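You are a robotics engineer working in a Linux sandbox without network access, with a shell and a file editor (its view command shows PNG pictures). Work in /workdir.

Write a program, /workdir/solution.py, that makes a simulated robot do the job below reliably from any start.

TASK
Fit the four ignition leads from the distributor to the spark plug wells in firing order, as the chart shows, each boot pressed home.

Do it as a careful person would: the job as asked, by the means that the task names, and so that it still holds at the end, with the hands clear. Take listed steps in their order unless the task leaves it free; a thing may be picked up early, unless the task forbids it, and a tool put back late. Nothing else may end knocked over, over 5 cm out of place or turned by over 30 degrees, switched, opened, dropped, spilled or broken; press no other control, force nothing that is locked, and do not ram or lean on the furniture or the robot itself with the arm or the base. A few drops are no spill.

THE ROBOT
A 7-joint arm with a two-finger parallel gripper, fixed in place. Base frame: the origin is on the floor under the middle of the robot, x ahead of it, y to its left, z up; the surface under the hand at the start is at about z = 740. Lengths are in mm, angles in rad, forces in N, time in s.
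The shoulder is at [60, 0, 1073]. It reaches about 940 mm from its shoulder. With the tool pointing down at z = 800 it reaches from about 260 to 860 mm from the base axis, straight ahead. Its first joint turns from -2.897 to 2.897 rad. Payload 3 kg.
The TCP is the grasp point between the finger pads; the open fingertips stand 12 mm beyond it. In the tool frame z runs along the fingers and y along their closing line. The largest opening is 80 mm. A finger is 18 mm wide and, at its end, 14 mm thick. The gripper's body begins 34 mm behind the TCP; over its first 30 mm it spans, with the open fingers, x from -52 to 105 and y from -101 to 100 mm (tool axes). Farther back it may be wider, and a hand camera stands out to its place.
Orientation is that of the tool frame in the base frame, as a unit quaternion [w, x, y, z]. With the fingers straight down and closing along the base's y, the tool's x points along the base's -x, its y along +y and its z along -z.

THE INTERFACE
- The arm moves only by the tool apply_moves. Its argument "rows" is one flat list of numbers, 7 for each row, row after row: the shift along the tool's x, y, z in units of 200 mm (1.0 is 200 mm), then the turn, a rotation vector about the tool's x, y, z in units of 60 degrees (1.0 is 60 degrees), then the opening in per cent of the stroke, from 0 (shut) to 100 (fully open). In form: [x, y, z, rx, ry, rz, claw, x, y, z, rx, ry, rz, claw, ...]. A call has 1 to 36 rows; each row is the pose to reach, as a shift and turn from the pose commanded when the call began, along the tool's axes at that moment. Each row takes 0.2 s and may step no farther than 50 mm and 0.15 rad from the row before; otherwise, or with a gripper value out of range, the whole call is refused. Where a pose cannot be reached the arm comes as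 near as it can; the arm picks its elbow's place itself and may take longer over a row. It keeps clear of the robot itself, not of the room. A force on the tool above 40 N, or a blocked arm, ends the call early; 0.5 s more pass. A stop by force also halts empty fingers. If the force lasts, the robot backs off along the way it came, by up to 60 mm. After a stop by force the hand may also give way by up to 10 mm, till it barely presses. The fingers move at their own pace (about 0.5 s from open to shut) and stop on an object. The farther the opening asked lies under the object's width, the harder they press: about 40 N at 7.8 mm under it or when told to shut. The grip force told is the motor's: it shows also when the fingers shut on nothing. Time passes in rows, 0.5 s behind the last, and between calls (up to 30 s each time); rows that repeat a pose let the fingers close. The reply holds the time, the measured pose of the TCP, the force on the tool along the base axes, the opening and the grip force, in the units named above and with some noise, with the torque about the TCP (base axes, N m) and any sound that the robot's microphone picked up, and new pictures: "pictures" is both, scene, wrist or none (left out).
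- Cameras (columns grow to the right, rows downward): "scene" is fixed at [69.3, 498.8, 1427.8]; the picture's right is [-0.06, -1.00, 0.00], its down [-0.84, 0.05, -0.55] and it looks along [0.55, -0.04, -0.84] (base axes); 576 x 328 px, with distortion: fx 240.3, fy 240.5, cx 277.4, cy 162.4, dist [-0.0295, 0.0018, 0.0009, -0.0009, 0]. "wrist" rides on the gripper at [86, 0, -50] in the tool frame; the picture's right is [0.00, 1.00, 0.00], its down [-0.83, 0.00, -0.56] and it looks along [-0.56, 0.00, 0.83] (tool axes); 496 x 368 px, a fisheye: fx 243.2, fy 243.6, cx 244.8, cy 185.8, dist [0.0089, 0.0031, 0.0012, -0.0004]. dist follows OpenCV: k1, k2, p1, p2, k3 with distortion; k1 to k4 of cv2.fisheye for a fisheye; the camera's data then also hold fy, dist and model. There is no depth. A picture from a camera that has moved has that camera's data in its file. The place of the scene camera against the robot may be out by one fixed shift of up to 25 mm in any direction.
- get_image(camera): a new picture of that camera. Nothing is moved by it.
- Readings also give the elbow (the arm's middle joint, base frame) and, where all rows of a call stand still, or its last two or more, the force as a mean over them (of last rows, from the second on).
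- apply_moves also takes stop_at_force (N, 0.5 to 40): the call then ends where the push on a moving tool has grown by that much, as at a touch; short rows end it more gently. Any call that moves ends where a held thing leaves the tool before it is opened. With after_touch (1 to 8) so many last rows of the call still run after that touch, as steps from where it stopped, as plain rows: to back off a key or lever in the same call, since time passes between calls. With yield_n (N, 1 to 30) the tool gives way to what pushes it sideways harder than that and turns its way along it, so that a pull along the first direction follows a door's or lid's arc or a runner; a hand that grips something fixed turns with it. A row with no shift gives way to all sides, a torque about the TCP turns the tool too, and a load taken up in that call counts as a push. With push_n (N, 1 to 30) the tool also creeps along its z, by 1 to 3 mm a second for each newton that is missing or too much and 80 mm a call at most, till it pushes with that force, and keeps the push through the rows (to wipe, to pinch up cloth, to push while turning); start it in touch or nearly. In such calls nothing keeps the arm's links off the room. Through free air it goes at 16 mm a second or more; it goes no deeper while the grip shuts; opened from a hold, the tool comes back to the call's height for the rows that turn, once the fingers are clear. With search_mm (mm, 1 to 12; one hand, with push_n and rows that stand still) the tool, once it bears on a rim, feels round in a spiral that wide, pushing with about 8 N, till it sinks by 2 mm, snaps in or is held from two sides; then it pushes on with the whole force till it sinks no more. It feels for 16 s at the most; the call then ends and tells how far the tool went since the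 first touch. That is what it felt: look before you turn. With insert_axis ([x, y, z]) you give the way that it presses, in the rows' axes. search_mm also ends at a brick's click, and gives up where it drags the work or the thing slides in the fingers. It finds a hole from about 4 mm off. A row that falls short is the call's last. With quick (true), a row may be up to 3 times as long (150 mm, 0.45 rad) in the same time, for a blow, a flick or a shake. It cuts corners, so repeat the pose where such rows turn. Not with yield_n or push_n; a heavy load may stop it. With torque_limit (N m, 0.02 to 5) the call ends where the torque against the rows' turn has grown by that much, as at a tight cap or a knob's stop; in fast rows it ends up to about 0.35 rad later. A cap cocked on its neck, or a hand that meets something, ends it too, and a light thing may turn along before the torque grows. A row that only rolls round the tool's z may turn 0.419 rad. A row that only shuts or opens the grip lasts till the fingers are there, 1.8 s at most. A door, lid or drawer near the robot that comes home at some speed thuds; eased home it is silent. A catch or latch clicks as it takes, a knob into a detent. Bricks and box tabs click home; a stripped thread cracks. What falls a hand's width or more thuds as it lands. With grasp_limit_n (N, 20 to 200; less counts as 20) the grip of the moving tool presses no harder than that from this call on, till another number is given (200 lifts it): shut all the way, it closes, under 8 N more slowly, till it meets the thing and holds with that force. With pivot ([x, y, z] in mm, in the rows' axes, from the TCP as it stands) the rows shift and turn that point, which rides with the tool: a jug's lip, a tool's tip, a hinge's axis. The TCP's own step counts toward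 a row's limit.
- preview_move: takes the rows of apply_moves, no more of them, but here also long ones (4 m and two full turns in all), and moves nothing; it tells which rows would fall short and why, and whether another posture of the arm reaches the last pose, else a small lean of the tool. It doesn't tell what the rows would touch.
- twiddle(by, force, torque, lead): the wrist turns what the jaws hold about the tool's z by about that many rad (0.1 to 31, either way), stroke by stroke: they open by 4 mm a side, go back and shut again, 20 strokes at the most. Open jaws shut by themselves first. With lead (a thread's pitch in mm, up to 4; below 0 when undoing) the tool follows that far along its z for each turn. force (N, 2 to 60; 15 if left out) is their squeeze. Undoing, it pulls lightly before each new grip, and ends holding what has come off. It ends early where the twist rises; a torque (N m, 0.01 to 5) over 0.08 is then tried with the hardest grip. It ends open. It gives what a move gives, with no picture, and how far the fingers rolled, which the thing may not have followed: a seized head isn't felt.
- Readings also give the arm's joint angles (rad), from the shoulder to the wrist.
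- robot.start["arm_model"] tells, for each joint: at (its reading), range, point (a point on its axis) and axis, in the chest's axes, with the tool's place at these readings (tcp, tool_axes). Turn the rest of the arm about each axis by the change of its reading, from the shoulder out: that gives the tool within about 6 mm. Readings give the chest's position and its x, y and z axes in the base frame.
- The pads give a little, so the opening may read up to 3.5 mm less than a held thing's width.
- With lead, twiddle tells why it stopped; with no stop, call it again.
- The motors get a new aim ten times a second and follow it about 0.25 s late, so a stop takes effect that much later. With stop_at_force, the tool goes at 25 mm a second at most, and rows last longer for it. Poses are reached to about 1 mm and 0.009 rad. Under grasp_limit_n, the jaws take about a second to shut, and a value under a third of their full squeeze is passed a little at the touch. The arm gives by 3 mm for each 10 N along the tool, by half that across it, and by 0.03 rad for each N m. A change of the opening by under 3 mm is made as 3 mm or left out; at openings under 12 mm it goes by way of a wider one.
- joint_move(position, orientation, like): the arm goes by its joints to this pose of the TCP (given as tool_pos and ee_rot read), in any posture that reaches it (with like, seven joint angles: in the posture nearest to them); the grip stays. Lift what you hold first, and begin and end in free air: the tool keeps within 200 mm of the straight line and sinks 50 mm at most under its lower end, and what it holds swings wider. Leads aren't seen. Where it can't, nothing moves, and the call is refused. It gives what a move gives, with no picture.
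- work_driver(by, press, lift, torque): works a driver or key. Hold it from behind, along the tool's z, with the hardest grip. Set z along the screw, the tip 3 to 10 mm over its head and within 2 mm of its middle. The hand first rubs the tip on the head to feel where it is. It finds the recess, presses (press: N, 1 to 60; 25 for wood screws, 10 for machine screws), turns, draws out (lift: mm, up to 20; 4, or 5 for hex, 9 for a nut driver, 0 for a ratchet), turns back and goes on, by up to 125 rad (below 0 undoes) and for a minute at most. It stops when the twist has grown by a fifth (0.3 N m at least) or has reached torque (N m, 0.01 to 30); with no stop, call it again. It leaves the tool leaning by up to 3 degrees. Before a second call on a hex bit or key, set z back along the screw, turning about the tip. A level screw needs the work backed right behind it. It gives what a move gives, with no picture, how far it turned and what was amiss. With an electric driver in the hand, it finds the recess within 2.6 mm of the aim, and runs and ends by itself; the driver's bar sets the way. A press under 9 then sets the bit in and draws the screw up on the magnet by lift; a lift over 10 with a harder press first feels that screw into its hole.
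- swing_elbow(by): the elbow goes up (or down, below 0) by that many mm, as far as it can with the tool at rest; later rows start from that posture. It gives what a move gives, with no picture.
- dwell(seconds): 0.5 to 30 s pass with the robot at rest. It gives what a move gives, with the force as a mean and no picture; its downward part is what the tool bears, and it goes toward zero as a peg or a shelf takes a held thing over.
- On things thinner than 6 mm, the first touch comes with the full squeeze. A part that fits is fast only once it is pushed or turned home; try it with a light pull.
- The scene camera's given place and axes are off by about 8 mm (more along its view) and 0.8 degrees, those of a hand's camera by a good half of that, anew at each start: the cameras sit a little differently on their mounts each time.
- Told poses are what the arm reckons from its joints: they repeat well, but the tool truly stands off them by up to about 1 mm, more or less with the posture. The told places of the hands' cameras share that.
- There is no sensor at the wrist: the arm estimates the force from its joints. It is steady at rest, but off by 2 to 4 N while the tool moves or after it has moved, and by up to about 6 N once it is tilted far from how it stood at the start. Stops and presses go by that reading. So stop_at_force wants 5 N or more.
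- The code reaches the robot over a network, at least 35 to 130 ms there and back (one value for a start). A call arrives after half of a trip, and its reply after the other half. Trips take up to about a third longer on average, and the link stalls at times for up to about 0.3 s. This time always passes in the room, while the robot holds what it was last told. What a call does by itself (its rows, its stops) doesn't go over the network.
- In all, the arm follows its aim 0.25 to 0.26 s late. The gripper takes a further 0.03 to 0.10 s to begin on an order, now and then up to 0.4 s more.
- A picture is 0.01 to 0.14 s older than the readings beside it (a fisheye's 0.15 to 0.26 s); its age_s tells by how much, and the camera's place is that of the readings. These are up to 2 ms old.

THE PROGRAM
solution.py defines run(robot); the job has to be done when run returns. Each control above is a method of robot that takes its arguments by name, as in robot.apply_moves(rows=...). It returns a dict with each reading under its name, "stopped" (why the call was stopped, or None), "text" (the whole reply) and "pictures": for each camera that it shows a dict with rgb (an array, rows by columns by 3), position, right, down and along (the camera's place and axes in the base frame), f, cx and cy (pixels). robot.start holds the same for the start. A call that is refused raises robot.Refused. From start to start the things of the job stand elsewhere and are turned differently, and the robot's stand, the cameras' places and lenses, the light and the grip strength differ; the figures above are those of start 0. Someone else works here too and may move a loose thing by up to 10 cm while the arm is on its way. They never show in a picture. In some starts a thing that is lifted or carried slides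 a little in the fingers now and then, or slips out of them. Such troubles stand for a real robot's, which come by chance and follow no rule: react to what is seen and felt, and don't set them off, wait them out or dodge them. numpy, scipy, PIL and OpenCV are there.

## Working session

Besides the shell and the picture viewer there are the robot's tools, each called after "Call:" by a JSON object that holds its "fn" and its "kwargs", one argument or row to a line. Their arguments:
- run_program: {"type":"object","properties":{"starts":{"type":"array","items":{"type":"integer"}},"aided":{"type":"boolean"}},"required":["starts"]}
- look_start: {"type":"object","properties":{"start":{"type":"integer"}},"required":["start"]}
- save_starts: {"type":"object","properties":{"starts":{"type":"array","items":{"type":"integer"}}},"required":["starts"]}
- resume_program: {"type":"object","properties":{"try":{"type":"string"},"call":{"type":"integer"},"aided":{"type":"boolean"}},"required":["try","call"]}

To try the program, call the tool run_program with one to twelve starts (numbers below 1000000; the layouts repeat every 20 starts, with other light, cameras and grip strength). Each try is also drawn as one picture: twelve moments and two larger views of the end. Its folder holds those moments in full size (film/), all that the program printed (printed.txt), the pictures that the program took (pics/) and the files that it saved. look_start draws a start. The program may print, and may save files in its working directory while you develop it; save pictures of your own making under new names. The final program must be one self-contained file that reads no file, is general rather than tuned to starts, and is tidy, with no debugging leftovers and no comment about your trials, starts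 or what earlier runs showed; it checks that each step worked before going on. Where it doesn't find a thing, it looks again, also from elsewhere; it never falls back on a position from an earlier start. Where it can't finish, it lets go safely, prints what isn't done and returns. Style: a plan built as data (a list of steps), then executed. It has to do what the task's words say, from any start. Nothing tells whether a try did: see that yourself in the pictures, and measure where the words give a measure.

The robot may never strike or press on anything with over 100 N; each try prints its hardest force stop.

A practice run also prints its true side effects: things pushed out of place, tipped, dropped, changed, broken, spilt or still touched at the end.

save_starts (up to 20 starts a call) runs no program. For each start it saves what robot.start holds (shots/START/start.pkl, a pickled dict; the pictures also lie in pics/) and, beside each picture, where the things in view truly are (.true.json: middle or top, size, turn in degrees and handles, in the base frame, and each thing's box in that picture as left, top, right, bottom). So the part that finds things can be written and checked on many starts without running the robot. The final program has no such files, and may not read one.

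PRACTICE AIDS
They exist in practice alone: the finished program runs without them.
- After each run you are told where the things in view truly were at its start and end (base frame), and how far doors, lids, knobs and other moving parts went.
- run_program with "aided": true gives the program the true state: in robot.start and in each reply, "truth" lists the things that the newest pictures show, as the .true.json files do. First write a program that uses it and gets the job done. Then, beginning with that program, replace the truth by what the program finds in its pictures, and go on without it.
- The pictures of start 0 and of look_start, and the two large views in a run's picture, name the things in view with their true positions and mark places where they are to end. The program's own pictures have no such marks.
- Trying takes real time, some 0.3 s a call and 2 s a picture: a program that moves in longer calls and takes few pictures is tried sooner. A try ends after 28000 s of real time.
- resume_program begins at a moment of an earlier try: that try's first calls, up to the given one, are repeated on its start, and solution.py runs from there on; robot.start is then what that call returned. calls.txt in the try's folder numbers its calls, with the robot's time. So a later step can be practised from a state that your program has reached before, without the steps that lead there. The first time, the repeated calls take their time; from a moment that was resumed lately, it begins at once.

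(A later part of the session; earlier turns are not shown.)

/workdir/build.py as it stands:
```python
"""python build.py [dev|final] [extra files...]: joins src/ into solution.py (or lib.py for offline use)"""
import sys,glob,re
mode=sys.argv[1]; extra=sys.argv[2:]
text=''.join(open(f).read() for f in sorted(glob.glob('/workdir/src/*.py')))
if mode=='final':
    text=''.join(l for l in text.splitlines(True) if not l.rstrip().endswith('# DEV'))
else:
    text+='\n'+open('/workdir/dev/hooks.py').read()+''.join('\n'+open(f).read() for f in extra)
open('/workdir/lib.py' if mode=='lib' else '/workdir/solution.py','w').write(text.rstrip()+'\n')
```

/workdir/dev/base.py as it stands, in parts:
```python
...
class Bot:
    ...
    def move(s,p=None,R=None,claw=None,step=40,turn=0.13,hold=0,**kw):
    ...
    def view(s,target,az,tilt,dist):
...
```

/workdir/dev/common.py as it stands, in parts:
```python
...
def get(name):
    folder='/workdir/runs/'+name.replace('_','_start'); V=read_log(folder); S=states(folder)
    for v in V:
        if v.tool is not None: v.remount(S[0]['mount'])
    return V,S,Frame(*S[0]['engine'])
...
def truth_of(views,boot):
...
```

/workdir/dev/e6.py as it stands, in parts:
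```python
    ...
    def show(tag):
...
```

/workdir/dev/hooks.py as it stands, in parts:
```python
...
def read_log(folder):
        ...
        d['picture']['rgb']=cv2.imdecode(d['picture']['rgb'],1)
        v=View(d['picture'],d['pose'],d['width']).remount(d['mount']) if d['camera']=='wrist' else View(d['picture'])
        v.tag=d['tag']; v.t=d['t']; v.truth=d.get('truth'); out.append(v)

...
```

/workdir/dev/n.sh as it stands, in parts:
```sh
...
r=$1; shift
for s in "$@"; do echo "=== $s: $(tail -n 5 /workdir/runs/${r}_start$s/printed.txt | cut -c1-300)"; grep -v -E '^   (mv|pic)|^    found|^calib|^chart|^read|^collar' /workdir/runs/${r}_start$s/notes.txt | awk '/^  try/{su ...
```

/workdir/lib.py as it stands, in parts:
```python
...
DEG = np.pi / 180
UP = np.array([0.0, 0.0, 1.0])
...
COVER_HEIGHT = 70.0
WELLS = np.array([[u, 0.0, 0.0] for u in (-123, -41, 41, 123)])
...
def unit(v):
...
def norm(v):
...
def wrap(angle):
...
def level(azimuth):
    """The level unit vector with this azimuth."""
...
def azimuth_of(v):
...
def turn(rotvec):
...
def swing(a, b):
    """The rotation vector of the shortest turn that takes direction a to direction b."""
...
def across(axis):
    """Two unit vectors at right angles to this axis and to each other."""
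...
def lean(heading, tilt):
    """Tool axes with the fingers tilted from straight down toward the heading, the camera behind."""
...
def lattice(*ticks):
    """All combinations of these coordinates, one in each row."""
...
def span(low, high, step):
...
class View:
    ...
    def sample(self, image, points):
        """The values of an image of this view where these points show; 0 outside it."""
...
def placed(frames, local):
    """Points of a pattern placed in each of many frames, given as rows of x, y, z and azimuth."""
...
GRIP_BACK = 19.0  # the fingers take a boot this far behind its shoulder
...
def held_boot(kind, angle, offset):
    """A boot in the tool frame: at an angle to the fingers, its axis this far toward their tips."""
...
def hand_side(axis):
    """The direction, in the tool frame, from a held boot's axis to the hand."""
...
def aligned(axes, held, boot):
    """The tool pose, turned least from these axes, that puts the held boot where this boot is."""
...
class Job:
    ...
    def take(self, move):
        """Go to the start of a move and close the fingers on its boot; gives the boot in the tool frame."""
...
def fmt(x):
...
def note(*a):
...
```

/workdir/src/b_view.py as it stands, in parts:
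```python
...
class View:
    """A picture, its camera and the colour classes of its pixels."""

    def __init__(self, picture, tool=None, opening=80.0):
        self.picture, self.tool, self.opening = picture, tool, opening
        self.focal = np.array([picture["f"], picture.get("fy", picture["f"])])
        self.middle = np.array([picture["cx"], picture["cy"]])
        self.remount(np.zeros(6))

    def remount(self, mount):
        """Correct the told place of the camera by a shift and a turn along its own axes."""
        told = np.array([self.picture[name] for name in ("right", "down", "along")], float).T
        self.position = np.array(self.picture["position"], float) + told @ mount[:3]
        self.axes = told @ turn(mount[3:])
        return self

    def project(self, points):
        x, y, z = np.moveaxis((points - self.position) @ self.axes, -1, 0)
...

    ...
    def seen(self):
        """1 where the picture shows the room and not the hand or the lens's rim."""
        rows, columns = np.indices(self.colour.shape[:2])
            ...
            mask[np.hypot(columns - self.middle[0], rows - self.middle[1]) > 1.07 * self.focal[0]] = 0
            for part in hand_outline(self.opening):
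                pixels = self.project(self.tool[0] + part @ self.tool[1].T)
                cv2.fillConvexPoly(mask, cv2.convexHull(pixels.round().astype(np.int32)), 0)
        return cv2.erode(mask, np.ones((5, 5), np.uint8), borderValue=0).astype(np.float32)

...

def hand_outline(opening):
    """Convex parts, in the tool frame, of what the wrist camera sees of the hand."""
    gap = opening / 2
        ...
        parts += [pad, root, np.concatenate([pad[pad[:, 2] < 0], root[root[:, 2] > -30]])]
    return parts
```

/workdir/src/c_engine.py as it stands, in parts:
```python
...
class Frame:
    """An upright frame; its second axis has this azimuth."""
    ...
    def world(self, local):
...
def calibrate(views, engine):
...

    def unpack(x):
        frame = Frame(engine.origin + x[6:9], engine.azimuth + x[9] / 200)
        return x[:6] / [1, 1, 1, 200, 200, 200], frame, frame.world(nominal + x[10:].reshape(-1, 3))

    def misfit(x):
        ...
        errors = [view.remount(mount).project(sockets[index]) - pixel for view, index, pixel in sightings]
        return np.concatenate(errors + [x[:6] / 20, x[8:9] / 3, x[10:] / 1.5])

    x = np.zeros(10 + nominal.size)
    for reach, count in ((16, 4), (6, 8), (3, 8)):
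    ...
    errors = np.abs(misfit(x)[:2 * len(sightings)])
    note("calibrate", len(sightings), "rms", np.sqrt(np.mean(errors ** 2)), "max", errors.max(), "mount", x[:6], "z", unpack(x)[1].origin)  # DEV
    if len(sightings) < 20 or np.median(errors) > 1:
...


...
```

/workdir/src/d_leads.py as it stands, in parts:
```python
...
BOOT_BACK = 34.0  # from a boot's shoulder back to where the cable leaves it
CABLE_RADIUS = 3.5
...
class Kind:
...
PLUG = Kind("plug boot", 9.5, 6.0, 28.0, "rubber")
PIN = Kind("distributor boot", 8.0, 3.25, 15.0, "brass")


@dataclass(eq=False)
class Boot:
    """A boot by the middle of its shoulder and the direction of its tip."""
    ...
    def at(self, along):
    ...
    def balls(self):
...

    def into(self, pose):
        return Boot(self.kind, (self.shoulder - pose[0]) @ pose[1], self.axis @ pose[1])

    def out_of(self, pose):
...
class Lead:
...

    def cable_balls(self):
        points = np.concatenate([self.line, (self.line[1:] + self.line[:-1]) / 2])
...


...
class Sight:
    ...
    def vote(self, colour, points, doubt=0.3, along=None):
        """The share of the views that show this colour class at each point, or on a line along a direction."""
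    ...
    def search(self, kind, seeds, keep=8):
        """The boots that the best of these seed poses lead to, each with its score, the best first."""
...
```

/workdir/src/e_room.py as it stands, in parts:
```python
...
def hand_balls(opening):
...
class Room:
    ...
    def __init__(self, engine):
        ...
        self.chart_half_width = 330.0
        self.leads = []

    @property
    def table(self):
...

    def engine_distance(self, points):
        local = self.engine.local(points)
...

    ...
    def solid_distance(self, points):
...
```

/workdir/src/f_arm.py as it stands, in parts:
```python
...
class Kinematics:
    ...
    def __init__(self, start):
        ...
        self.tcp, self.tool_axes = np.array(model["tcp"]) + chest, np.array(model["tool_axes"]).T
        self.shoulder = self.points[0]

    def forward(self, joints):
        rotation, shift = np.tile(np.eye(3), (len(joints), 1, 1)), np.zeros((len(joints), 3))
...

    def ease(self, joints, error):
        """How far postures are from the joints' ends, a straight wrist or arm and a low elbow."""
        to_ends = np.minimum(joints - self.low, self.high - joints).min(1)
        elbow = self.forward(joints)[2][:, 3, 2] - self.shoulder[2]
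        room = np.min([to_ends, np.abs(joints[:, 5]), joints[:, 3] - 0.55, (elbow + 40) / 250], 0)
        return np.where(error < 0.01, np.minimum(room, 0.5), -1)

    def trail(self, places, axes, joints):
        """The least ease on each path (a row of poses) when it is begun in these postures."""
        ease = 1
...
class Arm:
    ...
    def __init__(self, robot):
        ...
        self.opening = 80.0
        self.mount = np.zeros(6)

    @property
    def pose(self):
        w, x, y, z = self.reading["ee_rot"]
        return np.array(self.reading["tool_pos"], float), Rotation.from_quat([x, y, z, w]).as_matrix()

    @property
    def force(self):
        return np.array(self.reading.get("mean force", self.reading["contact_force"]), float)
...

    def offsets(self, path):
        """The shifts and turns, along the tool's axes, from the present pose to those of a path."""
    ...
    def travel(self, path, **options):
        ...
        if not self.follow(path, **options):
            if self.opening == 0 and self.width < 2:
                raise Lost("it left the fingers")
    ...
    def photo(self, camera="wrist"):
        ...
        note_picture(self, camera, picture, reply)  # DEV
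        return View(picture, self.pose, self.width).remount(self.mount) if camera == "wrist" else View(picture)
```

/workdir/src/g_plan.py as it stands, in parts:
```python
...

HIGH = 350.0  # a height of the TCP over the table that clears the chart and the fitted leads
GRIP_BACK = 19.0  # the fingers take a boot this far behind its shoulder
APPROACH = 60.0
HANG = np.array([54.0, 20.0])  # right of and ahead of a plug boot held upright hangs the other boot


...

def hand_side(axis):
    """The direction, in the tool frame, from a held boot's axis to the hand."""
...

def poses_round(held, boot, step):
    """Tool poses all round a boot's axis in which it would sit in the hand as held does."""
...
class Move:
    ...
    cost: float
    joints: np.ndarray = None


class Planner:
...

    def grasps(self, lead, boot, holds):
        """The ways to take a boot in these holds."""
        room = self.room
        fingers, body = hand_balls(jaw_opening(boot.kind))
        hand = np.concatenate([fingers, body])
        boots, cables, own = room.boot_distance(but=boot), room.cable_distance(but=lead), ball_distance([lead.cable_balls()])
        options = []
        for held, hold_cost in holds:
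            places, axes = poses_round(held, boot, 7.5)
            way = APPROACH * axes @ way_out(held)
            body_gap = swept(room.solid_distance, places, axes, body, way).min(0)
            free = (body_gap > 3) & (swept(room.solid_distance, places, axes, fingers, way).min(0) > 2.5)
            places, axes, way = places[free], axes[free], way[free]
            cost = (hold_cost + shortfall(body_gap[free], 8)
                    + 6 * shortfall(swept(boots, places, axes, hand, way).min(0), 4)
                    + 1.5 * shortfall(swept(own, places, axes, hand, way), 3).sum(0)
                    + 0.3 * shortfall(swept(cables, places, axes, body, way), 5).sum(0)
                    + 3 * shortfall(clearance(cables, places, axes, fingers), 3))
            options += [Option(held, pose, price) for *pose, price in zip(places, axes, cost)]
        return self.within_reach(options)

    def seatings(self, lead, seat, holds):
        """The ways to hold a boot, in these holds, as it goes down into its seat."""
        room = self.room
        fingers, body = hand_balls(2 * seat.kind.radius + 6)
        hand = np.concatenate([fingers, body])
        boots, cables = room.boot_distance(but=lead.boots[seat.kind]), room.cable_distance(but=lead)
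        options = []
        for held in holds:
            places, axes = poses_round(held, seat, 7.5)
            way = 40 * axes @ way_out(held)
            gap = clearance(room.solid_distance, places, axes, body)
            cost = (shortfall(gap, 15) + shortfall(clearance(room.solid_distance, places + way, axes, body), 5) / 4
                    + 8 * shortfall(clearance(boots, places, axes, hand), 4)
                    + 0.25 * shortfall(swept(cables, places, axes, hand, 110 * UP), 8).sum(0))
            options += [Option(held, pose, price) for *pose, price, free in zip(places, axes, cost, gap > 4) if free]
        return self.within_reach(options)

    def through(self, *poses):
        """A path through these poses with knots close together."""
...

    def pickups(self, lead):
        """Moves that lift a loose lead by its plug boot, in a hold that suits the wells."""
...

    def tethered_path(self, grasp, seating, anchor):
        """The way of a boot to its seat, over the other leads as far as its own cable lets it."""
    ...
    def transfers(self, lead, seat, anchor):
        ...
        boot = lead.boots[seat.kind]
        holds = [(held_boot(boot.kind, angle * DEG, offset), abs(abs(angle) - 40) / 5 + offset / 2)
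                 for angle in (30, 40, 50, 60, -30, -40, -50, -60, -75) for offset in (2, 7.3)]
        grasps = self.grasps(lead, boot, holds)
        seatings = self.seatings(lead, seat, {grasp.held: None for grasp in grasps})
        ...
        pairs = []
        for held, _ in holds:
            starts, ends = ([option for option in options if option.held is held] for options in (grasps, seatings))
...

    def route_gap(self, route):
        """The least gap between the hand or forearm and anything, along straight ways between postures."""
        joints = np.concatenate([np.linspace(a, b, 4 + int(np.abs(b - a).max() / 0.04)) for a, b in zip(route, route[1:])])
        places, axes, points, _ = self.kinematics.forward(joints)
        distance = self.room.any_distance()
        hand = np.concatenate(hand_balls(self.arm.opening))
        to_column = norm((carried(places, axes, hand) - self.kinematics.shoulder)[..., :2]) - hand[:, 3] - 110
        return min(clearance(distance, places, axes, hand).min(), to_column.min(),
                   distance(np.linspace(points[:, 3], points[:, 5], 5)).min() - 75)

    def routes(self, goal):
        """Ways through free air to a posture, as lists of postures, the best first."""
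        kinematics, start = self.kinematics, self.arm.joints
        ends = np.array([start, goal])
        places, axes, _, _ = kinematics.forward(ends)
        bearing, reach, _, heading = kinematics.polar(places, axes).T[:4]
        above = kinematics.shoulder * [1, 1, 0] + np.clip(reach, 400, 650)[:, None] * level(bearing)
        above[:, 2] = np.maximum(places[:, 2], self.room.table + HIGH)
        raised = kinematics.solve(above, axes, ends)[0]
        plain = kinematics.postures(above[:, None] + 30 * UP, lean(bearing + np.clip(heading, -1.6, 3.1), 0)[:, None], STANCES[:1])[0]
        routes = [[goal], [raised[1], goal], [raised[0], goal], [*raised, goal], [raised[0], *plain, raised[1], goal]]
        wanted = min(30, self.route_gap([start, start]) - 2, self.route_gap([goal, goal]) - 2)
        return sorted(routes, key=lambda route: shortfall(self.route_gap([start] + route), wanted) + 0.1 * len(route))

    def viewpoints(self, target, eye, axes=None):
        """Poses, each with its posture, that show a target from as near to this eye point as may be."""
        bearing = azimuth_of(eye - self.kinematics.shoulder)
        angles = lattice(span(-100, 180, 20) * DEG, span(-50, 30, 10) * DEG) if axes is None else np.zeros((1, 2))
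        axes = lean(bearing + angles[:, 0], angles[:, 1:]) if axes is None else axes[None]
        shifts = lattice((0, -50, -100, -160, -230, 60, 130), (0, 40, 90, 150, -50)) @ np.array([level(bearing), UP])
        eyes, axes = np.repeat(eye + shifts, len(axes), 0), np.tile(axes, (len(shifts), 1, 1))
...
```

```bash
cd /workdir && cat >> src/d_leads.py <<'E'


def boot_in_hand(view, held):
    """How a held boot has slid and turned in the fingers, from where its tip, shoulder and tail end."""
    kind, boot = held.kind, held.out_of(view.tool)
    side = view.tool[1][:, 1]
    front = np.cross(side, boot.axis) * np.sign(held.axis[0])
    eye = (view.position - boot.shoulder) @ np.array([boot.axis, front]).T

    def first_edge(start, end, aside=0.0):
        along = np.linspace(start, end, 161)
        colours = view.sample(view.opponent, boot.at(along) + aside * side)
        contrast = norm(ndimage.gaussian_filter1d(colours, 3, axis=0, order=1)) / abs(along[1] - along[0])
        peaks = np.flatnonzero((contrast == ndimage.maximum_filter1d(contrast, 25)) & (contrast > 13))
        return along[peaks[0]] if len(peaks) else end

    length, step = kind.tip_length, (kind.radius + kind.tip_radius) / 2
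    if kind is PLUG:
        shoulder, rim = min(first_edge(-8, 8, aside) for aside in (-step, step)), [-5.5, 5.5]
    else:
        shoulder, rim = first_edge(7, -9), [kind.tip_radius, kind.radius]
    shown = np.array([first_edge(length - 7, length + 9), shoulder, first_edge(-BOOT_BACK - 7, -BOOT_BACK + 9)])
    along = np.array([[length + 0.1], [0], [-BOOT_BACK]]) + GRIP_BACK
    out = np.array([[3 - kind.tip_radius, kind.tip_radius - 3], rim, [CABLE_RADIUS, CABLE_RADIUS]])

    def misfit(x):
        points = (along + 1j * out) * np.exp(1j * x[2]) + complex(x[0] - GRIP_BACK - eye[0], x[1] - eye[1])
        expected = (eye[0] - eye[1] * points.real / points.imag).max(1)
        return np.concatenate([(expected - shown) / 0.25, x / [4, 1.5, 8 * DEG]])

    x = least_squares(misfit, np.zeros(3), loss="soft_l1").x
    note("  in hand", misfit(0 * x)[:3] * -0.25, "slide", x[:2], "turn", x[2] / DEG, "left", misfit(x)[:3] * 0.25)  # DEV
    axis = boot.axis * np.cos(x[2]) + front * np.sin(x[2])
    return Boot(kind, boot.at(x[0] - GRIP_BACK) + x[1] * front + GRIP_BACK * axis, axis).into(view.tool)
E
cat > dev/t25.py <<'E'
from common import *
import re
ims=[]
for name in sys.argv[1:]:
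    V,S,E=get(name); L=open('/workdir/runs/'+name.replace('_','_start')+'/notes.txt').read().split('\n')
    for n,l in enumerate(L):
        m=re.search(r'alpha ([-\d.]+) \[(.*?)\]',l)
        if m: al=float(m[1])*DEG; sh=np.array(m[2].split(),float)
        if l.startswith('   pic'): v=V[int(l.split()[1])]
        if 'truth held' in l:
            kind=PLUG if 'plug' in v.tag else PIN
            held=Boot(kind,sh,np.array([np.sin(al),0,np.cos(al)])); b=held.out_of(v.tool)
            y=v.tool[1][:,1]; a=b.axis; f=np.cross(y,a)
            e0,t=truth_of([v],b); print(name,v.tag[5:],'true tilt',t['tilt'],'slide',fmt(-e0@np.array([a,f]).T),end='')
            r=boot_in_hand(v,held)
E
python build.py lib; cd dev; python t25.py 010_0 010_8 010_9 011_0 011_4 011_8 011_9
```

```text
010_0 plug1 true tilt 1 slide [-1.64 -0.2 ]  in hand [-1.41 -1.73 -1.9 ] slide [-1.79  0.39] turn 1.76 left [-0.07  0.11 -0.02]
010_8 plug1 true tilt 1 slide [ 0.15 -0.21]  in hand [1.45 0.65 0.74] slide [0.72 0.29] turn 2.83 left [-0.03  0.03 -0.  ]
010_9 plug1 true tilt 4 slide [-0.13  0.76]  in hand [0.25 0.08 0.15] slide [0.13 0.08] turn 0.46 left [-0.04  0.08 -0.03]
011_0 plug1 true tilt 1 slide [-0.53  1.05]  in hand [ 0.49 -6.93 -0.09] slide [-0.19  0.27] turn 2.86 left [-0.16  6.94 -0.1 ]
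011_0 pin1 true tilt 0 slide [-0.09 -0.81]  in hand [-0.21 -0.2   0.2 ] slide [-0.17 -0.48] turn 1.01 left [ 0.03 -0.01 -0.02]
011_0 plug3 true tilt 0 slide [-0.21  1.27]  in hand [0.4  0.08 0.11] slide [0.09 0.14] turn 1.30 left [-0.05  0.08 -0.03]
011_4 plug1 true tilt 1 slide [ 2.26 -4.1 ]  in hand [1.16 1.25 2.67] slide [ 1.55 -2.36] turn 1.39 left [-0.05  0.2  -0.19]
011_8 plug1 true tilt 1 slide [-0.49  0.15]  in hand [-0.35 -1.35 -1.36] slide [-1.38  0.48] turn 4.84 left [-0.09  0.16 -0.04]
011_8 pin1 true tilt 1 slide [ 0.9  -1.75]  in hand [-0.31 -0.02  0.08] slide [-0.23 -0.67] turn -0.91 left [ 0.05 -0.02 -0.02]
011_8 plug3 true tilt 1 slide [-0.45  0.82]  in hand [ 0.83 -1.4  -1.5 ] slide [-1.33  1.8 ] turn 9.07 left [-0.18  0.48 -0.05]
011_8 pin3 true tilt 1 slide [1.02 0.  ]  in hand [-0.61 -0.52 -0.61] slide [-0.59 -0.08] turn -0.61 left [ 0.01 -0.01 -0.  ]
011_8 plug4 true tilt 1 slide [-0.95  0.91]  in hand [-1.06 -1.88 -2.19] slide [-1.93  0.84] turn 3.42 left [-0.04  0.02  0.03]
011_8 pin4 true tilt 1 slide [1.6 0.4]  in hand [ 0.59  0.58 -0.01] slide [0.55 0.81] turn -1.22 left [-0.04  0.    0.03]
011_9 plug1 true tilt 14 slide [0.28 4.01]  in hand [3.15 1.72 1.86] slide [1.88 0.79] turn 4.86 left [-0.13  0.22 -0.04]
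```

```bash
cd /workdir && python - <<'E'
p='src/d_leads.py'; s=open(p).read()
s=s[:s.index('\n\ndef boot_in_hand')]
s=s.replace('''PIN = Kind("distributor boot", 8.0, 3.25, 15.0, "brass")
''','''PIN = Kind("distributor boot", 8.0, 3.25, 15.0, "brass")
CABLE = Kind("cable", CABLE_RADIUS, CABLE_RADIUS, 8.0, "cable")  # a piece of cable is taken like a thin boot
''')
open(p,'w').write(s)

p='src/b_view.py'; s=open(p).read()
s=s.replace('''        self.focal = np.array([picture["f"], picture.get("fy", picture["f"])])
''','')
s=s.replace("self.remount(np.zeros(6))","self.remount(np.zeros(7))")
s=s.replace('''by a shift and a turn along its own axes."""''','''by a shift and a turn along its own axes, and its focal length."""''').replace("the told place of the camera","the camera's told place")
s=s.replace('''        self.axes = told @ turn(mount[3:])
''','''        self.axes = told @ turn(mount[3:6])
        self.focal = np.array([self.picture["f"], self.picture.get("fy", self.picture["f"])]) * (1 + mount[6])
''')
open(p,'w').write(s)

p='src/c_engine.py'; s=open(p).read()
s=s.replace('''        frame = Frame(engine.origin + x[6:9], engine.azimuth + x[9] / 200)
        return x[:6] / [1, 1, 1, 200, 200, 200], frame, frame.world(nominal + x[10:].reshape(-1, 3))''','''        frame = Frame(engine.origin + x[7:10], engine.azimuth + x[10] / 200)
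        return x[:7] / [1, 1, 1, 200, 200, 200, 1000], frame, frame.world(nominal + x[11:].reshape(-1, 3))''')
s=s.replace("[x[:6] / 20, x[8:9] / 3, x[10:] / 1.5]","[x[:7] / 20, x[9:10] / 3, x[11:] / 1.5]").replace("np.zeros(10 + nominal.size)","np.zeros(11 + nominal.size)").replace('"mount", x[:6]','"mount", x[:7]')
open(p,'w').write(s)

p='src/f_arm.py'; s=open(p).read()
s=s.replace("self.mount = np.zeros(6)","self.mount = np.zeros(7)")
s=s.replace('''        self.shoulder = self.points[0]
''','''        self.shoulder = self.points[0]
        self.mast = np.array([-157, 150 * np.sign(start["pictures"]["scene"]["position"][1])])
''')
a=s.index('    def ease('); b=s.index('    def trail(')
s=s[:a]+'''    def ease(self, joints, error):
        """How far postures are from the joints' ends, a straight wrist or arm, a low elbow and the camera's mast."""
        to_ends = np.minimum(joints - self.low, self.high - joints).min(1)
        elbow = self.forward(joints)[2][:, 3]
        room = np.min([to_ends, np.abs(joints[:, 5]), joints[:, 3] - 0.55, (elbow[:, 2] - self.shoulder[2] + 40) / 250,
                       (norm(elbow[:, :2] - self.mast) - 110) / 200], 0)
        return np.where(error < 0.01, np.minimum(room, 0.5), -1)

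'''+s[b:]
open(p,'w').write(s)
E
cat > src/g_touch.py <<'E'


# ---------------------------------------------------------------- feeling for a seat's mouth

PLAY = 0.7  # between a tip and the wall of its hole
ROUNDING = 3.0  # the radius of a tip's edge
DAB_DEPTH = 9.0


def bell(x):
    """A bell curve with long tails."""
    return (1 + x * x / 3) ** -2


def sinking(kind, offsets, slopes):
    """How far the middle of a tip sinks under a hole's rim, so far off its middle and leaning so along x."""
    hole, flat = kind.tip_radius + PLAY, kind.tip_radius - ROUNDING
    rim = hole * level(span(0, 345, 15) * DEG)[:, :2] - offsets[:, None]
    beyond = norm(rim) - kind.tip_radius
    edge = ROUNDING - np.sqrt(ROUNDING ** 2 - np.clip(beyond + ROUNDING, 0, ROUNDING) ** 2)
    wall = np.maximum(beyond, 0) / np.maximum(slopes[:, None] * unit(rim)[..., 0], 0.02)
    on_face = np.hypot(offsets[:, 0] + flat * np.sign(slopes), offsets[:, 1]) > hole
    on_rim = (edge + wall - rim[..., 0] * slopes[:, None]).min(1)
    return np.where(on_face, -flat * np.abs(slopes), np.minimum(on_rim, DAB_DEPTH))


class Hunch:
    """The odds of how a boot truly sits in the hand: its tip ahead, aside and along, and its lean."""

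    def __init__(self, held, seat):
        self.held, self.seat = held, seat
        self.directions = np.array([-hand_side(held.axis), [0, 1, 0]])
        self.ticks = span(-18, 18, 0.3), span(-3.6, 3.6, 0.3), span(-21, 21, 3) * DEG, span(-6, 6, 0.25)
        ahead, aside, leaning, along = np.meshgrid(*self.ticks, indexing="ij", sparse=True)
        lever = GRIP_BACK + held.kind.tip_length
        self.odds = ((bell(leaning / 0.03) + 0.05 * bell(leaning / 0.15)) * bell((ahead + lever * leaning) / 1.5)
                     * bell(aside / 0.6) * bell((along + lever * leaning ** 2 / 2) / 1.5))

    def best(self):
        """The boot in the tool frame as it most likely sits."""
        odds = ndimage.gaussian_filter(self.odds, (1.5, 1.5, 0, 0))
        row, column = np.unravel_index(odds.sum((2, 3)).argmax(), odds.shape[:2])
        leaning = np.average(self.ticks[2], weights=odds[row, column].sum(1))
        along = np.average(self.ticks[3], weights=odds[row, column].sum(0))
        tip = self.held.tip + np.array([self.ticks[0][row], self.ticks[1][column]]) @ self.directions + along * self.held.axis
        axis = unit(self.held.axis - np.tan(leaning) * self.directions[0])
        return Boot(self.held.kind, tip - self.held.kind.tip_length * axis, axis)

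    def learn(self, pose):
        """Take in that the tip met something with the hand in this pose."""
        boot, directions = self.held.out_of(pose), self.directions @ pose[1].T
        flat = unit(directions * [1, 1, 0])
        cases = lattice(*self.ticks[:3])
        tips = boot.tip + cases[:, :2] @ directions - self.seat.shoulder
        sunk = sinking(boot.kind, tips @ flat.T, np.tan(cases[:, 2] - np.arcsin(boot.axis @ flat[0])))[:, None]
        spread = 0.2 + 0.15 * np.maximum(sunk, 0)
        self.odds *= (bell((tips[:, 2:] - self.ticks[3] + sunk) / spread) / spread + 0.002).reshape(self.odds.shape)
        self.odds /= self.odds.sum()
E
cat > dev/t27.py <<'E'
from common import *
import re
name=sys.argv[1]; which=int(sys.argv[2])
L=open('/workdir/runs/'+name.replace('_','_start')+'/notes.txt').read().split('STEP')[which]
P=[np.array(m.split(),float) for m in re.findall(r'try \[(.*?)\]',L)]
kind=PLUG if 'plug' in L[:12] else PIN
held=held_boot(kind,40*DEG,7.3); seat=Boot(kind,np.zeros(3),-UP); axes=lean(np.float64(0),40*DEG)
home,axes=aligned(axes,held,seat); H=Hunch(held,seat)
for p in P[:int(sys.argv[3])]:
    t=time.time(); H.learn((home+kind.tip_length*UP+p,axes)); b=H.best()
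    print(fmt(p),'-> aim',fmt(-(b.tip-held.tip)@axes.T),'lean',fmt(np.arcsin(b.axis[0])/DEG-40),fmt(time.time()-t))
E
python build.py lib; cd dev; python t27.py 011_0 3 7; python t27.py 011_9 1 24;  python t27.py 011_4 1 4; python t27.py 011_8 3 3
```

```text
[ 1.11  0.33 -1.73] -> aim [-0.3   0.   -0.57] lean -0.14 0.16
[-2.64 -0.16  0.57] -> aim [0.3  0.   0.52] lean -0.14 0.12
[ 1.04  0.26 -1.53] -> aim [0.3  0.   0.52] lean -0.14 0.11
[-1.93 -0.16  0.37] -> aim [1.8  0.   0.48] lean 1.09 0.11
[ 0.12 -0.37 -0.03] -> aim [2.1  0.3  0.48] lean 1.24 0.11
[-1.72  1.32  0.47] -> aim [2.1  0.3  0.49] lean 1.17 0.12
[ 2.67 -0.09 -1.53] -> aim [1.8 0.  0.5] lean 0.46 0.11
[ 0.04 -0.31  1.06] -> aim [-2.1   0.    1.47] lean -1.08 0.11
[-2.08  0.1   1.16] -> aim [3.  0.  1.2] lean 1.59 0.11
[ 2.23 -0.09  0.86] -> aim [5.1 0.  1.1] lean 2.82 0.11
[-0.18  1.03  1.36] -> aim [4.8 0.  1.2] lean 2.54 0.11
[-0.94 -1.74  1.16] -> aim [4.8  0.   1.19] lean 2.31 0.11
[2.36 1.61 1.06] -> aim [ 4.8 -0.3  1.2] lean 2.28 0.11
[ 2.03 -1.15  0.86] -> aim [ 4.8  -0.3   1.19] lean 2.39 0.11
[-3.92 -0.06  0.96] -> aim [ 4.8  -0.3   1.11] lean 1.19 0.12
[-1.52  1.37  0.96] -> aim [5.4  0.   1.02] lean 1.50 0.12
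[ 4.07 -0.36  0.46] -> aim [ 9.6  -0.3   0.57] lean 10.58 0.15
[-2.85 -1.39  1.16] -> aim [ 9.6  -0.3   0.56] lean 10.74 0.12
[1.09 1.04 0.76] -> aim [9.6  0.   0.56] lean 10.56 0.12
[ 1.26 -2.22  0.96] -> aim [6.3  0.   0.99] lean 2.60 0.12
[-3.8   2.63  1.16] -> aim [6.3  0.   0.99] lean 2.71 0.12
[0.37 2.87 1.16] -> aim [ 9.3  -0.3   0.59] lean 10.35 0.12
[4.69 2.12 0.76] -> aim [ 9.3  -0.3   0.59] lean 10.33 0.12
[ 3.59 -2.41  0.76] -> aim [ 9.3  -0.3   0.58] lean 10.45 0.12
[-5.62  0.36  1.06] -> aim [ 9.3  -0.3   0.58] lean 10.43 0.11
[-0.45 -1.1   1.06] -> aim [ 9.3  -0.3   0.58] lean 10.38 0.10
[ 6.26  0.29 -0.04] -> aim [ 9.6  -0.3   0.52] lean 11.35 0.11
[-5.39 -2.54  1.06] -> aim [ 9.6  -0.3   0.52] lean 11.34 0.11
[-2.38  1.93  0.96] -> aim [ 9.6  -0.3   0.52] lean 11.19 0.10
[-1.36 -2.59  0.96] -> aim [ 9.6  -0.3   0.53] lean 11.00 0.10
[ 5.43 -2.12  0.56] -> aim [ 9.6  -0.3   0.53] lean 10.98 0.10
[-0.03  0.51  2.16] -> aim [2.1  0.   2.49] lean 1.06 0.12
[ 1.39 -0.9   2.26] -> aim [-3.   0.   2.3] lean -1.55 0.13
[-1.37 -0.27  1.86] -> aim [-3.9   0.    2.24] lean -2.18 0.13
[ 3.01 -0.12  2.26] -> aim [-3.9   0.    2.24] lean -2.08 0.12
[ 0.92  0.13 -3.13] -> aim [-0.  0. -1.] lean -0.04 0.12
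[-2.33 -0.14 -1.13] -> aim [-0.    0.   -0.93] lean -0.18 0.12
[-0.14 -0.07 -1.53] -> aim [ 1.8   0.   -1.05] lean 1.09 0.12
```

```bash
cd /workdir && python - <<'E'
p='src/g_plan.py'; s=open(p).read()
s=s.replace("HIGH = 350.0 ","HIGH = 375.0 ")
s=s.replace('HANG = np.array([54.0, 20.0])  # right of and ahead of a plug boot held upright hangs the other boot\n','''WELL_ANGLES = (40, 45, -70, -80)  # between fingers and boot: holds that suit both the table and the wells
LIFT_ANGLES = (90, -90, 70, -70, 55, 110, -110, -125, -140)
STANDING_ANGLES = (30, 40, 50, 60, -30, -40, -50, -60, -75)
''')
s=s.replace('''def hand_side(axis):''','''def holds_at(kind, angles):
    return [held_boot(kind, angle * DEG, offset) for angle in angles for offset in ((4, 10) if kind is CABLE else (2, 7.3))]


def hand_side(axis):''')
a=s.index('    def grasps('); b=s.index('    def through(')
s=s[:a]+'''    def grasps(self, lead, boot, holds):
        """The ways to take a boot in these holds, which are given with a price each."""
        room = self.room
        fingers, body = hand_balls(jaw_opening(boot.kind))
        hand = np.concatenate([fingers, body])
        boots, cables, own = room.boot_distance(but=boot), room.cable_distance(but=lead), ball_distance([lead.cable_balls()])
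        options = []
        for held, price in holds.items():
            places, axes = poses_round(held, boot, 7.5)
            way = APPROACH * axes @ way_out(held)
            body_gap, finger_gap = (swept(room.solid_distance, places, axes, part, way).min(0) for part in (body, fingers))
            free = (body_gap > 3) & (finger_gap > 0.8)
            places, axes, way = places[free], axes[free], way[free]
            cost = (price + norm(held.at(-GRIP_BACK)) / 2 + shortfall(body_gap[free], 8) + 5 * shortfall(finger_gap[free], 2.5)
                    + 6 * shortfall(swept(boots, places, axes, hand, way).min(0), 4)
                    + 1.5 * shortfall(swept(own, places, axes, hand, way), 3).sum(0)
                    + 0.3 * shortfall(swept(cables, places, axes, body, way), 5).sum(0)
                    + 3 * shortfall(clearance(cables, places, axes, np.concatenate([fingers, hand_balls(0)[0]])), 3))
            options += [Option(held, pose, total) for *pose, total in zip(places, axes, cost)]
        return self.within_reach(options)

    def seatings(self, lead, seat, holds):
        """The ways to hold a boot, in these holds, as it goes down into its seat."""
        room = self.room
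        fingers, body = hand_balls(2 * seat.kind.radius + 6)
        hand = np.concatenate([fingers, body])
        boots, cables = room.boot_distance(but=lead.boots.get(seat.kind)), room.cable_distance(but=lead)
        options = []
        for held in holds:
            places, axes = poses_round(held, seat, 7.5)
            way = 40 * axes @ way_out(held)
            gap = clearance(room.solid_distance, places, axes, body)
            cost = (shortfall(gap, 15) + shortfall(clearance(room.solid_distance, places + way, axes, body), 5) / 4
                    + 8 * shortfall(clearance(boots, places, axes, hand), 4)
                    + 0.25 * shortfall(swept(cables, places, axes, hand, 110 * UP), 8).sum(0))
            options += [Option(held, pose, price) for *pose, price, free in zip(places, axes, cost, gap > 4) if free]
        return self.within_reach(options)

'''+s[b:]
a=s.index('    def pickups('); b=s.index('    def tethered_path(')
s=s[:a]+'''    def aloft(self, pose):
        """A pose high over this one, with the fingers down, and drawn toward the engine if it is far out."""
        place, axes = pose
        way = np.linspace(place, self.room.engine.world([0, -90, 0]), 30)
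        near = np.append(norm((way - self.kinematics.shoulder)[:-1, :2]) < 660, True)
        return at_height(way[near.argmax()], self.room.table + HIGH), turn(swing(axes[:, 2], -UP)) @ axes

    def pickups(self, lead, boot, holds):
        """Moves that lift a loose lead by a boot."""
        grasps = sorted(self.grasps(lead, boot, holds), key=lambda grasp: grasp.cost)[:16]
        return self.workable([Move(grasp.held, [grasp.ready] + self.through(grasp.pose, grasp.hover, self.aloft(grasp.pose)),
                                   grasp.cost) for grasp in grasps])

    def layings(self, held):
        """Moves that lay a lifted lead on a free part of the table, where it is easy to take."""
        room, shoulder, moves = self.room, self.kinematics.shoulder, []
        cases = lattice(span(-600, 600, 25), span(-250, 200, 25), span(-50, 50, 25) * DEG)
        spots = room.engine.world(cases * [1, 1, 0]) + (held.kind.radius + 1 - COVER_HEIGHT) * UP
        frames = np.column_stack([spots, azimuth_of(spots - shoulder) + cases[:, 2]])
        lead_area = placed(frames, lattice((-45, 0, 45), span(-30, 190, 44), [0]))
        hand_area = placed(frames, lattice((-105, 0, 105), span(-20, 140, 40), [45]))
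        others = np.minimum(room.boot_distance()(lead_area), room.cable_distance()(lead_area))
        cost = (np.abs(norm((spots - shoulder)[:, :2]) - 500) / 8 + 8 * np.abs(cases[:, 2])
                + shortfall(room.table_margin(lead_area).min(1), 45) + shortfall(others, 25).sum(1) / 8
                + shortfall(room.solid_distance(hand_area).min(1), 20)
                + shortfall(room.engine_distance(lead_area).min(1), 20) / 2)
        for index in np.argsort(cost)[:30]:
            places, axes = poses_round(held, Boot(held.kind, spots[index], -level(frames[index, 3])), 90)
            upper = (axes @ hand_side(held.axis))[:, 2].argmax()
            end = Option(held, (places[upper], axes[upper]), cost[index])
            moves.append(Move(held, self.through(self.aloft(end.pose), end.hover) + [end.pose], end.cost))
        return self.workable(moves)

    def standing_places(self, lead, anchor):
        """Places on the cover where a lead's free boot can stand beside its seated one, and the cost of each."""
        room = self.room
        local = lattice(span(-150, 150, 4), span(-36, 36, 4), [0])
        spots = room.engine.world(local)
        apart = norm((spots - anchor.shoulder)[:, :2])
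        column = spots[:, None] + span(30, 180, 30)[:, None] * UP
        others = ball_distance([boot.balls() for other in room.leads if other is not lead for boot in other.boots.values()])
        cost = (shortfall(apart, 46) + shortfall(56, apart) / 2 + 0.6 * shortfall(([158, 45] - np.abs(local[:, :2])).min(1), 26)
                + 0.7 * shortfall(others(spots + 20 * UP), 32) + 0.15 * shortfall(room.cable_distance(but=lead)(column), 20).sum(1)
                + 0.3 * shortfall(norm(local[:, None] - WELLS).min(1), 14))
        return spots[cost < cost.min() + 25], cost[cost < cost.min() + 25]

    def landings(self, lead, seat, holds, side):
        """Ways to seat a plug boot, each with a place for the other boot, which hangs to this side of it."""
        spots, costs = self.standing_places(lead, seat)
        options = []
        for seating in self.seatings(lead, seat, holds):
            twist = wrap(azimuth_of(spots - seat.shoulder) - azimuth_of(seating.pose[1] @ hang_of(seating.held, side)))
            cost = costs + 20 * shortfall(0.35, np.abs(twist))
            options.append((Option(seating.held, seating.pose, seating.cost + cost.min()), spots[cost.argmin()]))
        return sorted(options, key=lambda pair: pair[0].cost)

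    def deliveries(self, lead, seat, holds, side, start):
        """Moves that bring a lifted plug boot to its well and set the other boot down on the cover."""
        engine, moves = self.room.engine, []
        gate = at_height(engine.world([np.clip(engine.local(start)[0], -230, 230), -30, 0]), start[2])
        for seating, spot in self.landings(lead, seat, holds, side):
            held, (end, axes) = seating.held, seating.pose
            if sum(move.held is held for move in moves) < 12:
                over = spot - axes @ (held.tip + hang_of(held, side))
                bearings = azimuth_of(np.array([start, gate, end]) - self.kinematics.shoulder)
                first, second = turn(np.outer(bearings[:2] - bearings[2], UP)) @ axes
                path = self.through((start, turn(swing(first[:, 2], -UP)) @ first), (gate, second), (at_height(over, start[2]), axes),
                                    (at_height(over, seating.hover[0][2]), axes), seating.hover)
                moves.append(Move(held, path + [seating.pose], seating.cost, landing=spot))
        return self.workable(moves)

'''+s[b:]
s=s.replace('''    joints: np.ndarray = None
''','''    joints: np.ndarray = None
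    landing: np.ndarray = None
''')
s=s.replace('''def poses_round(''','''def hang_of(held, side):
    """Where, in the tool frame, a lead's other boot hangs beside a plug boot that is held upright."""
    return 52 * side * np.sign(held.axis[0]) * np.array([0, 1, 0]) - 18 * (held.axis[0] > 0) * hand_side(held.axis)


def poses_round(''')
s=s.replace('''        holds = [(held_boot(boot.kind, angle * DEG, offset), abs(abs(angle) - 40) / 5 + offset / 2)
                 for angle in (30, 40, 50, 60, -30, -40, -50, -60, -75) for offset in (2, 7.3)]
''','''        holds = {held: 10 * abs(np.arccos(held.axis[2]) - 45 * DEG) for held in holds_at(boot.kind, STANDING_ANGLES)}
''').replace("for held, _ in holds:","for held in holds:")
a=s.index('    def route_gap('); b=s.index('    def viewpoints(')
s=s[:a]+'''    def route_gap(self, route):
        """The least gap between anything and the hand, its load or the forearm, on straight ways between postures."""
        joints = np.concatenate([np.linspace(a, b, 4 + int(np.abs(b - a).max() / 0.04)) for a, b in zip(route, route[1:])])
        places, axes, points, _ = self.kinematics.forward(joints)
        distance = self.room.any_distance()
        hand = np.concatenate(hand_balls(self.arm.opening))
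        to_column = norm((carried(places, axes, hand) - self.kinematics.shoulder)[..., :2]) - hand[:, 3] - 110
        over_load = places[:, 2].min() - self.room.table - HIGH + 50 if self.arm.holding else np.inf
        return min(clearance(distance, places, axes, hand).min(), to_column.min(), over_load,
                   distance(np.linspace(points[:, 3], points[:, 5], 5)).min() - 75)

    def routes(self, goal):
        """Ways through free air to a posture, as lists of postures, the best first."""
        kinematics, start = self.kinematics, self.arm.joints
        ends = np.array([start, goal])
        places, axes, _, _ = kinematics.forward(ends)
        bearing, reach, _, heading = kinematics.polar(places, axes).T[:4]
        above = kinematics.shoulder * [1, 1, 0] + np.clip(reach, 400, 660)[:, None] * level(bearing)
        above[:, 2] = np.maximum(places[:, 2], self.room.table + HIGH)
        raised = kinematics.solve(above, axes, ends)[0]
        plain = kinematics.postures(above[:, None] + 30 * UP, lean(bearing + np.clip(heading, -1.6, 3.1), 0)[:, None], STANCES[:1])[0]
        routes = [[goal], [raised[1], goal], [raised[0], goal], [*raised, goal], [raised[0], *plain, raised[1], goal]]
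        way = stacked([kinematics.arc(*zip(above, axes), 4)[:-1]])
        between, error = kinematics.solve(way[0][0], way[1][0], np.linspace(*raised, 5)[1:-1])
        if kinematics.ease(between, error).min() > 0.05:
            routes.append([raised[0], *between, raised[1], goal])
        wanted = min(30, self.route_gap([start, start]) - 2, self.route_gap([goal, goal]) - 2)
        return sorted(routes, key=lambda route: shortfall(self.route_gap([start] + route), wanted) + 0.1 * len(route))

'''+s[b:]
open(p,'w').write(s)

p='src/f_arm.py'; s=open(p).read()
s=s.replace('''    def offsets(self''','''    @property
    def holding(self):
        return self.opening == 0 and self.width > 2

    def offsets(self''')
s=s.replace("if self.opening == 0 and self.width < 2:","if self.opening == 0 and not self.holding:")
open(p,'w').write(s)

p='src/e_room.py'; s=open(p).read()
s=s.replace('''        self.leads = []
''','''        self.leads = []
        self.off_table = np.zeros((0, 3))
''')
s=s.replace('''    def engine_distance(''','''    def map_table(self, sight):
        """Note the places round the engine where the green table top does not show."""
        ticks = span(-720, 720, 16), span(-400, 400, 16)
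        places = self.engine.world(lattice(*ticks, [-COVER_HEIGHT]))
        top = (sight.vote("green", places, 0.05) > 0.4) | (self.engine_distance(places) < 40)
        top = ndimage.binary_closing(top.reshape(len(ticks[0]), -1), iterations=3)
        self.off_table = places[~ndimage.binary_fill_holes(top).ravel()]

    def table_margin(self, points):
        return cKDTree(self.off_table[:, :2]).query(points[..., :2])[0]

    def engine_distance(''')
open(p,'w').write(s)

p='src/b_view.py'; s=open(p).read()
s=s.replace('''    def __init__(self, picture, tool=None, opening=80.0):
        self.picture, self.tool, self.opening = picture, tool, opening
''','''    def __init__(self, picture, tool=None, masks=()):
        self.picture, self.tool, self.masks = picture, tool, list(masks)
''')
s=s.replace('''        told = np.array([self.picture[name]''','''        self.mount = mount
        told = np.array([self.picture[name]''')
s=s.replace('''    def project(self''','''    def without(self, masks):
        """This view, blind to some convex bodies, each given by its corners."""
        return View(self.picture, self.tool, self.masks + masks).remount(self.mount)

    def project(self''')
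s=s.replace('''            for part in hand_outline(self.opening):
                pixels = self.project(self.tool[0] + part @ self.tool[1].T)
                cv2.fillConvexPoly(mask, cv2.convexHull(pixels.round().astype(np.int32)), 0)
''','''        for corners in self.masks:
            cv2.fillConvexPoly(mask, cv2.convexHull(self.project(corners).round().astype(np.int32)), 0)
''').replace("shows the room and not the hand or the lens's rim","shows neither a masked body nor the lens's rim")
s=s.replace('''def hand_outline(opening):
    """Convex parts, in the tool frame, of what the wrist camera sees of the hand."""''','''def hand_outline(pose, opening):
    """Convex parts of what the wrist camera sees of the hand."""''').replace("    return parts\n","    return [pose[0] + part @ pose[1].T for part in parts]\n")
open(p,'w').write(s)
p='src/f_arm.py'; s=open(p).read()
s=s.replace('''        return View(picture, self.pose, self.width).remount(self.mount) if camera == "wrist" else View(picture)''','''        if camera == "scene":
            return View(picture)
        return View(picture, self.pose, hand_outline(self.pose, self.width)).remount(self.mount)''')
open(p,'w').write(s)
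p='dev/hooks.py'; s=open(p).read()
s=s.replace("View(d['picture'],d['pose'],d['width']).remount(d['mount'])","View(d['picture'],d['pose'],hand_outline(d['pose'],d['width'])).remount(np.append(d['mount'],0)[:7])")
open(p,'w').write(s)
p='dev/common.py'; s=open(p).read()
s=s.replace("v.remount(S[0]['mount'])","v.remount(np.append(S[0]['mount'],0)[:7])")
open(p,'w').write(s)
p='src/d_leads.py'; s=open(p).read()
s=s.replace('''    def into(self''','''    def corners(self):
        """Points round the body, for masking it."""
        ring = level(span(0, 330, 30) * DEG)[:, :2] @ across(self.axis)
        rings = (0, self.kind.radius), (8 - BOOT_BACK, self.kind.radius), (2 - BOOT_BACK, CABLE_RADIUS)
        return np.concatenate([self.at(along) + radius * ring for along, radius in rings])

    def into(self''')
s=s.replace('''    def cable_balls(self):''','''    @property
    def side(self):
        """1 if the cable runs off to the left of the plug boot, seen from its tip and from above, else -1."""
        plug = self.boots[PLUG]
        return 1 if np.cross(plug.axis, plug.shoulder - self.line[len(self.line) // 2:].mean(0))[2] > 0 else -1

    def cable_balls(self):''')
open(p,'w').write(s)
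E
grep -n "View(" dev/*.py | grep -v hooks | head
```

```text
dev/data.py:22:            r=d['read']; q=r['ee_rot']; v=View(d,(np.array(r['tool_pos']),Rotation.from_quat([*q[1:],q[0]]).as_matrix()),r['gripper_width']).remount(CAL[0][0]); v.tag=d['tag']; out.append(v)
dev/e7.py:4:    f,sc=max((spot_engine(View(st['wrist'],arm.pose)),spot_engine(View(st['scene']))),key=lambda x:x[1])
dev/t1.py:10:        v=View(st['pictures'][cam],tool if cam=='wrist' else None); t=time.time(); f,sc=spot_engine(v)
```

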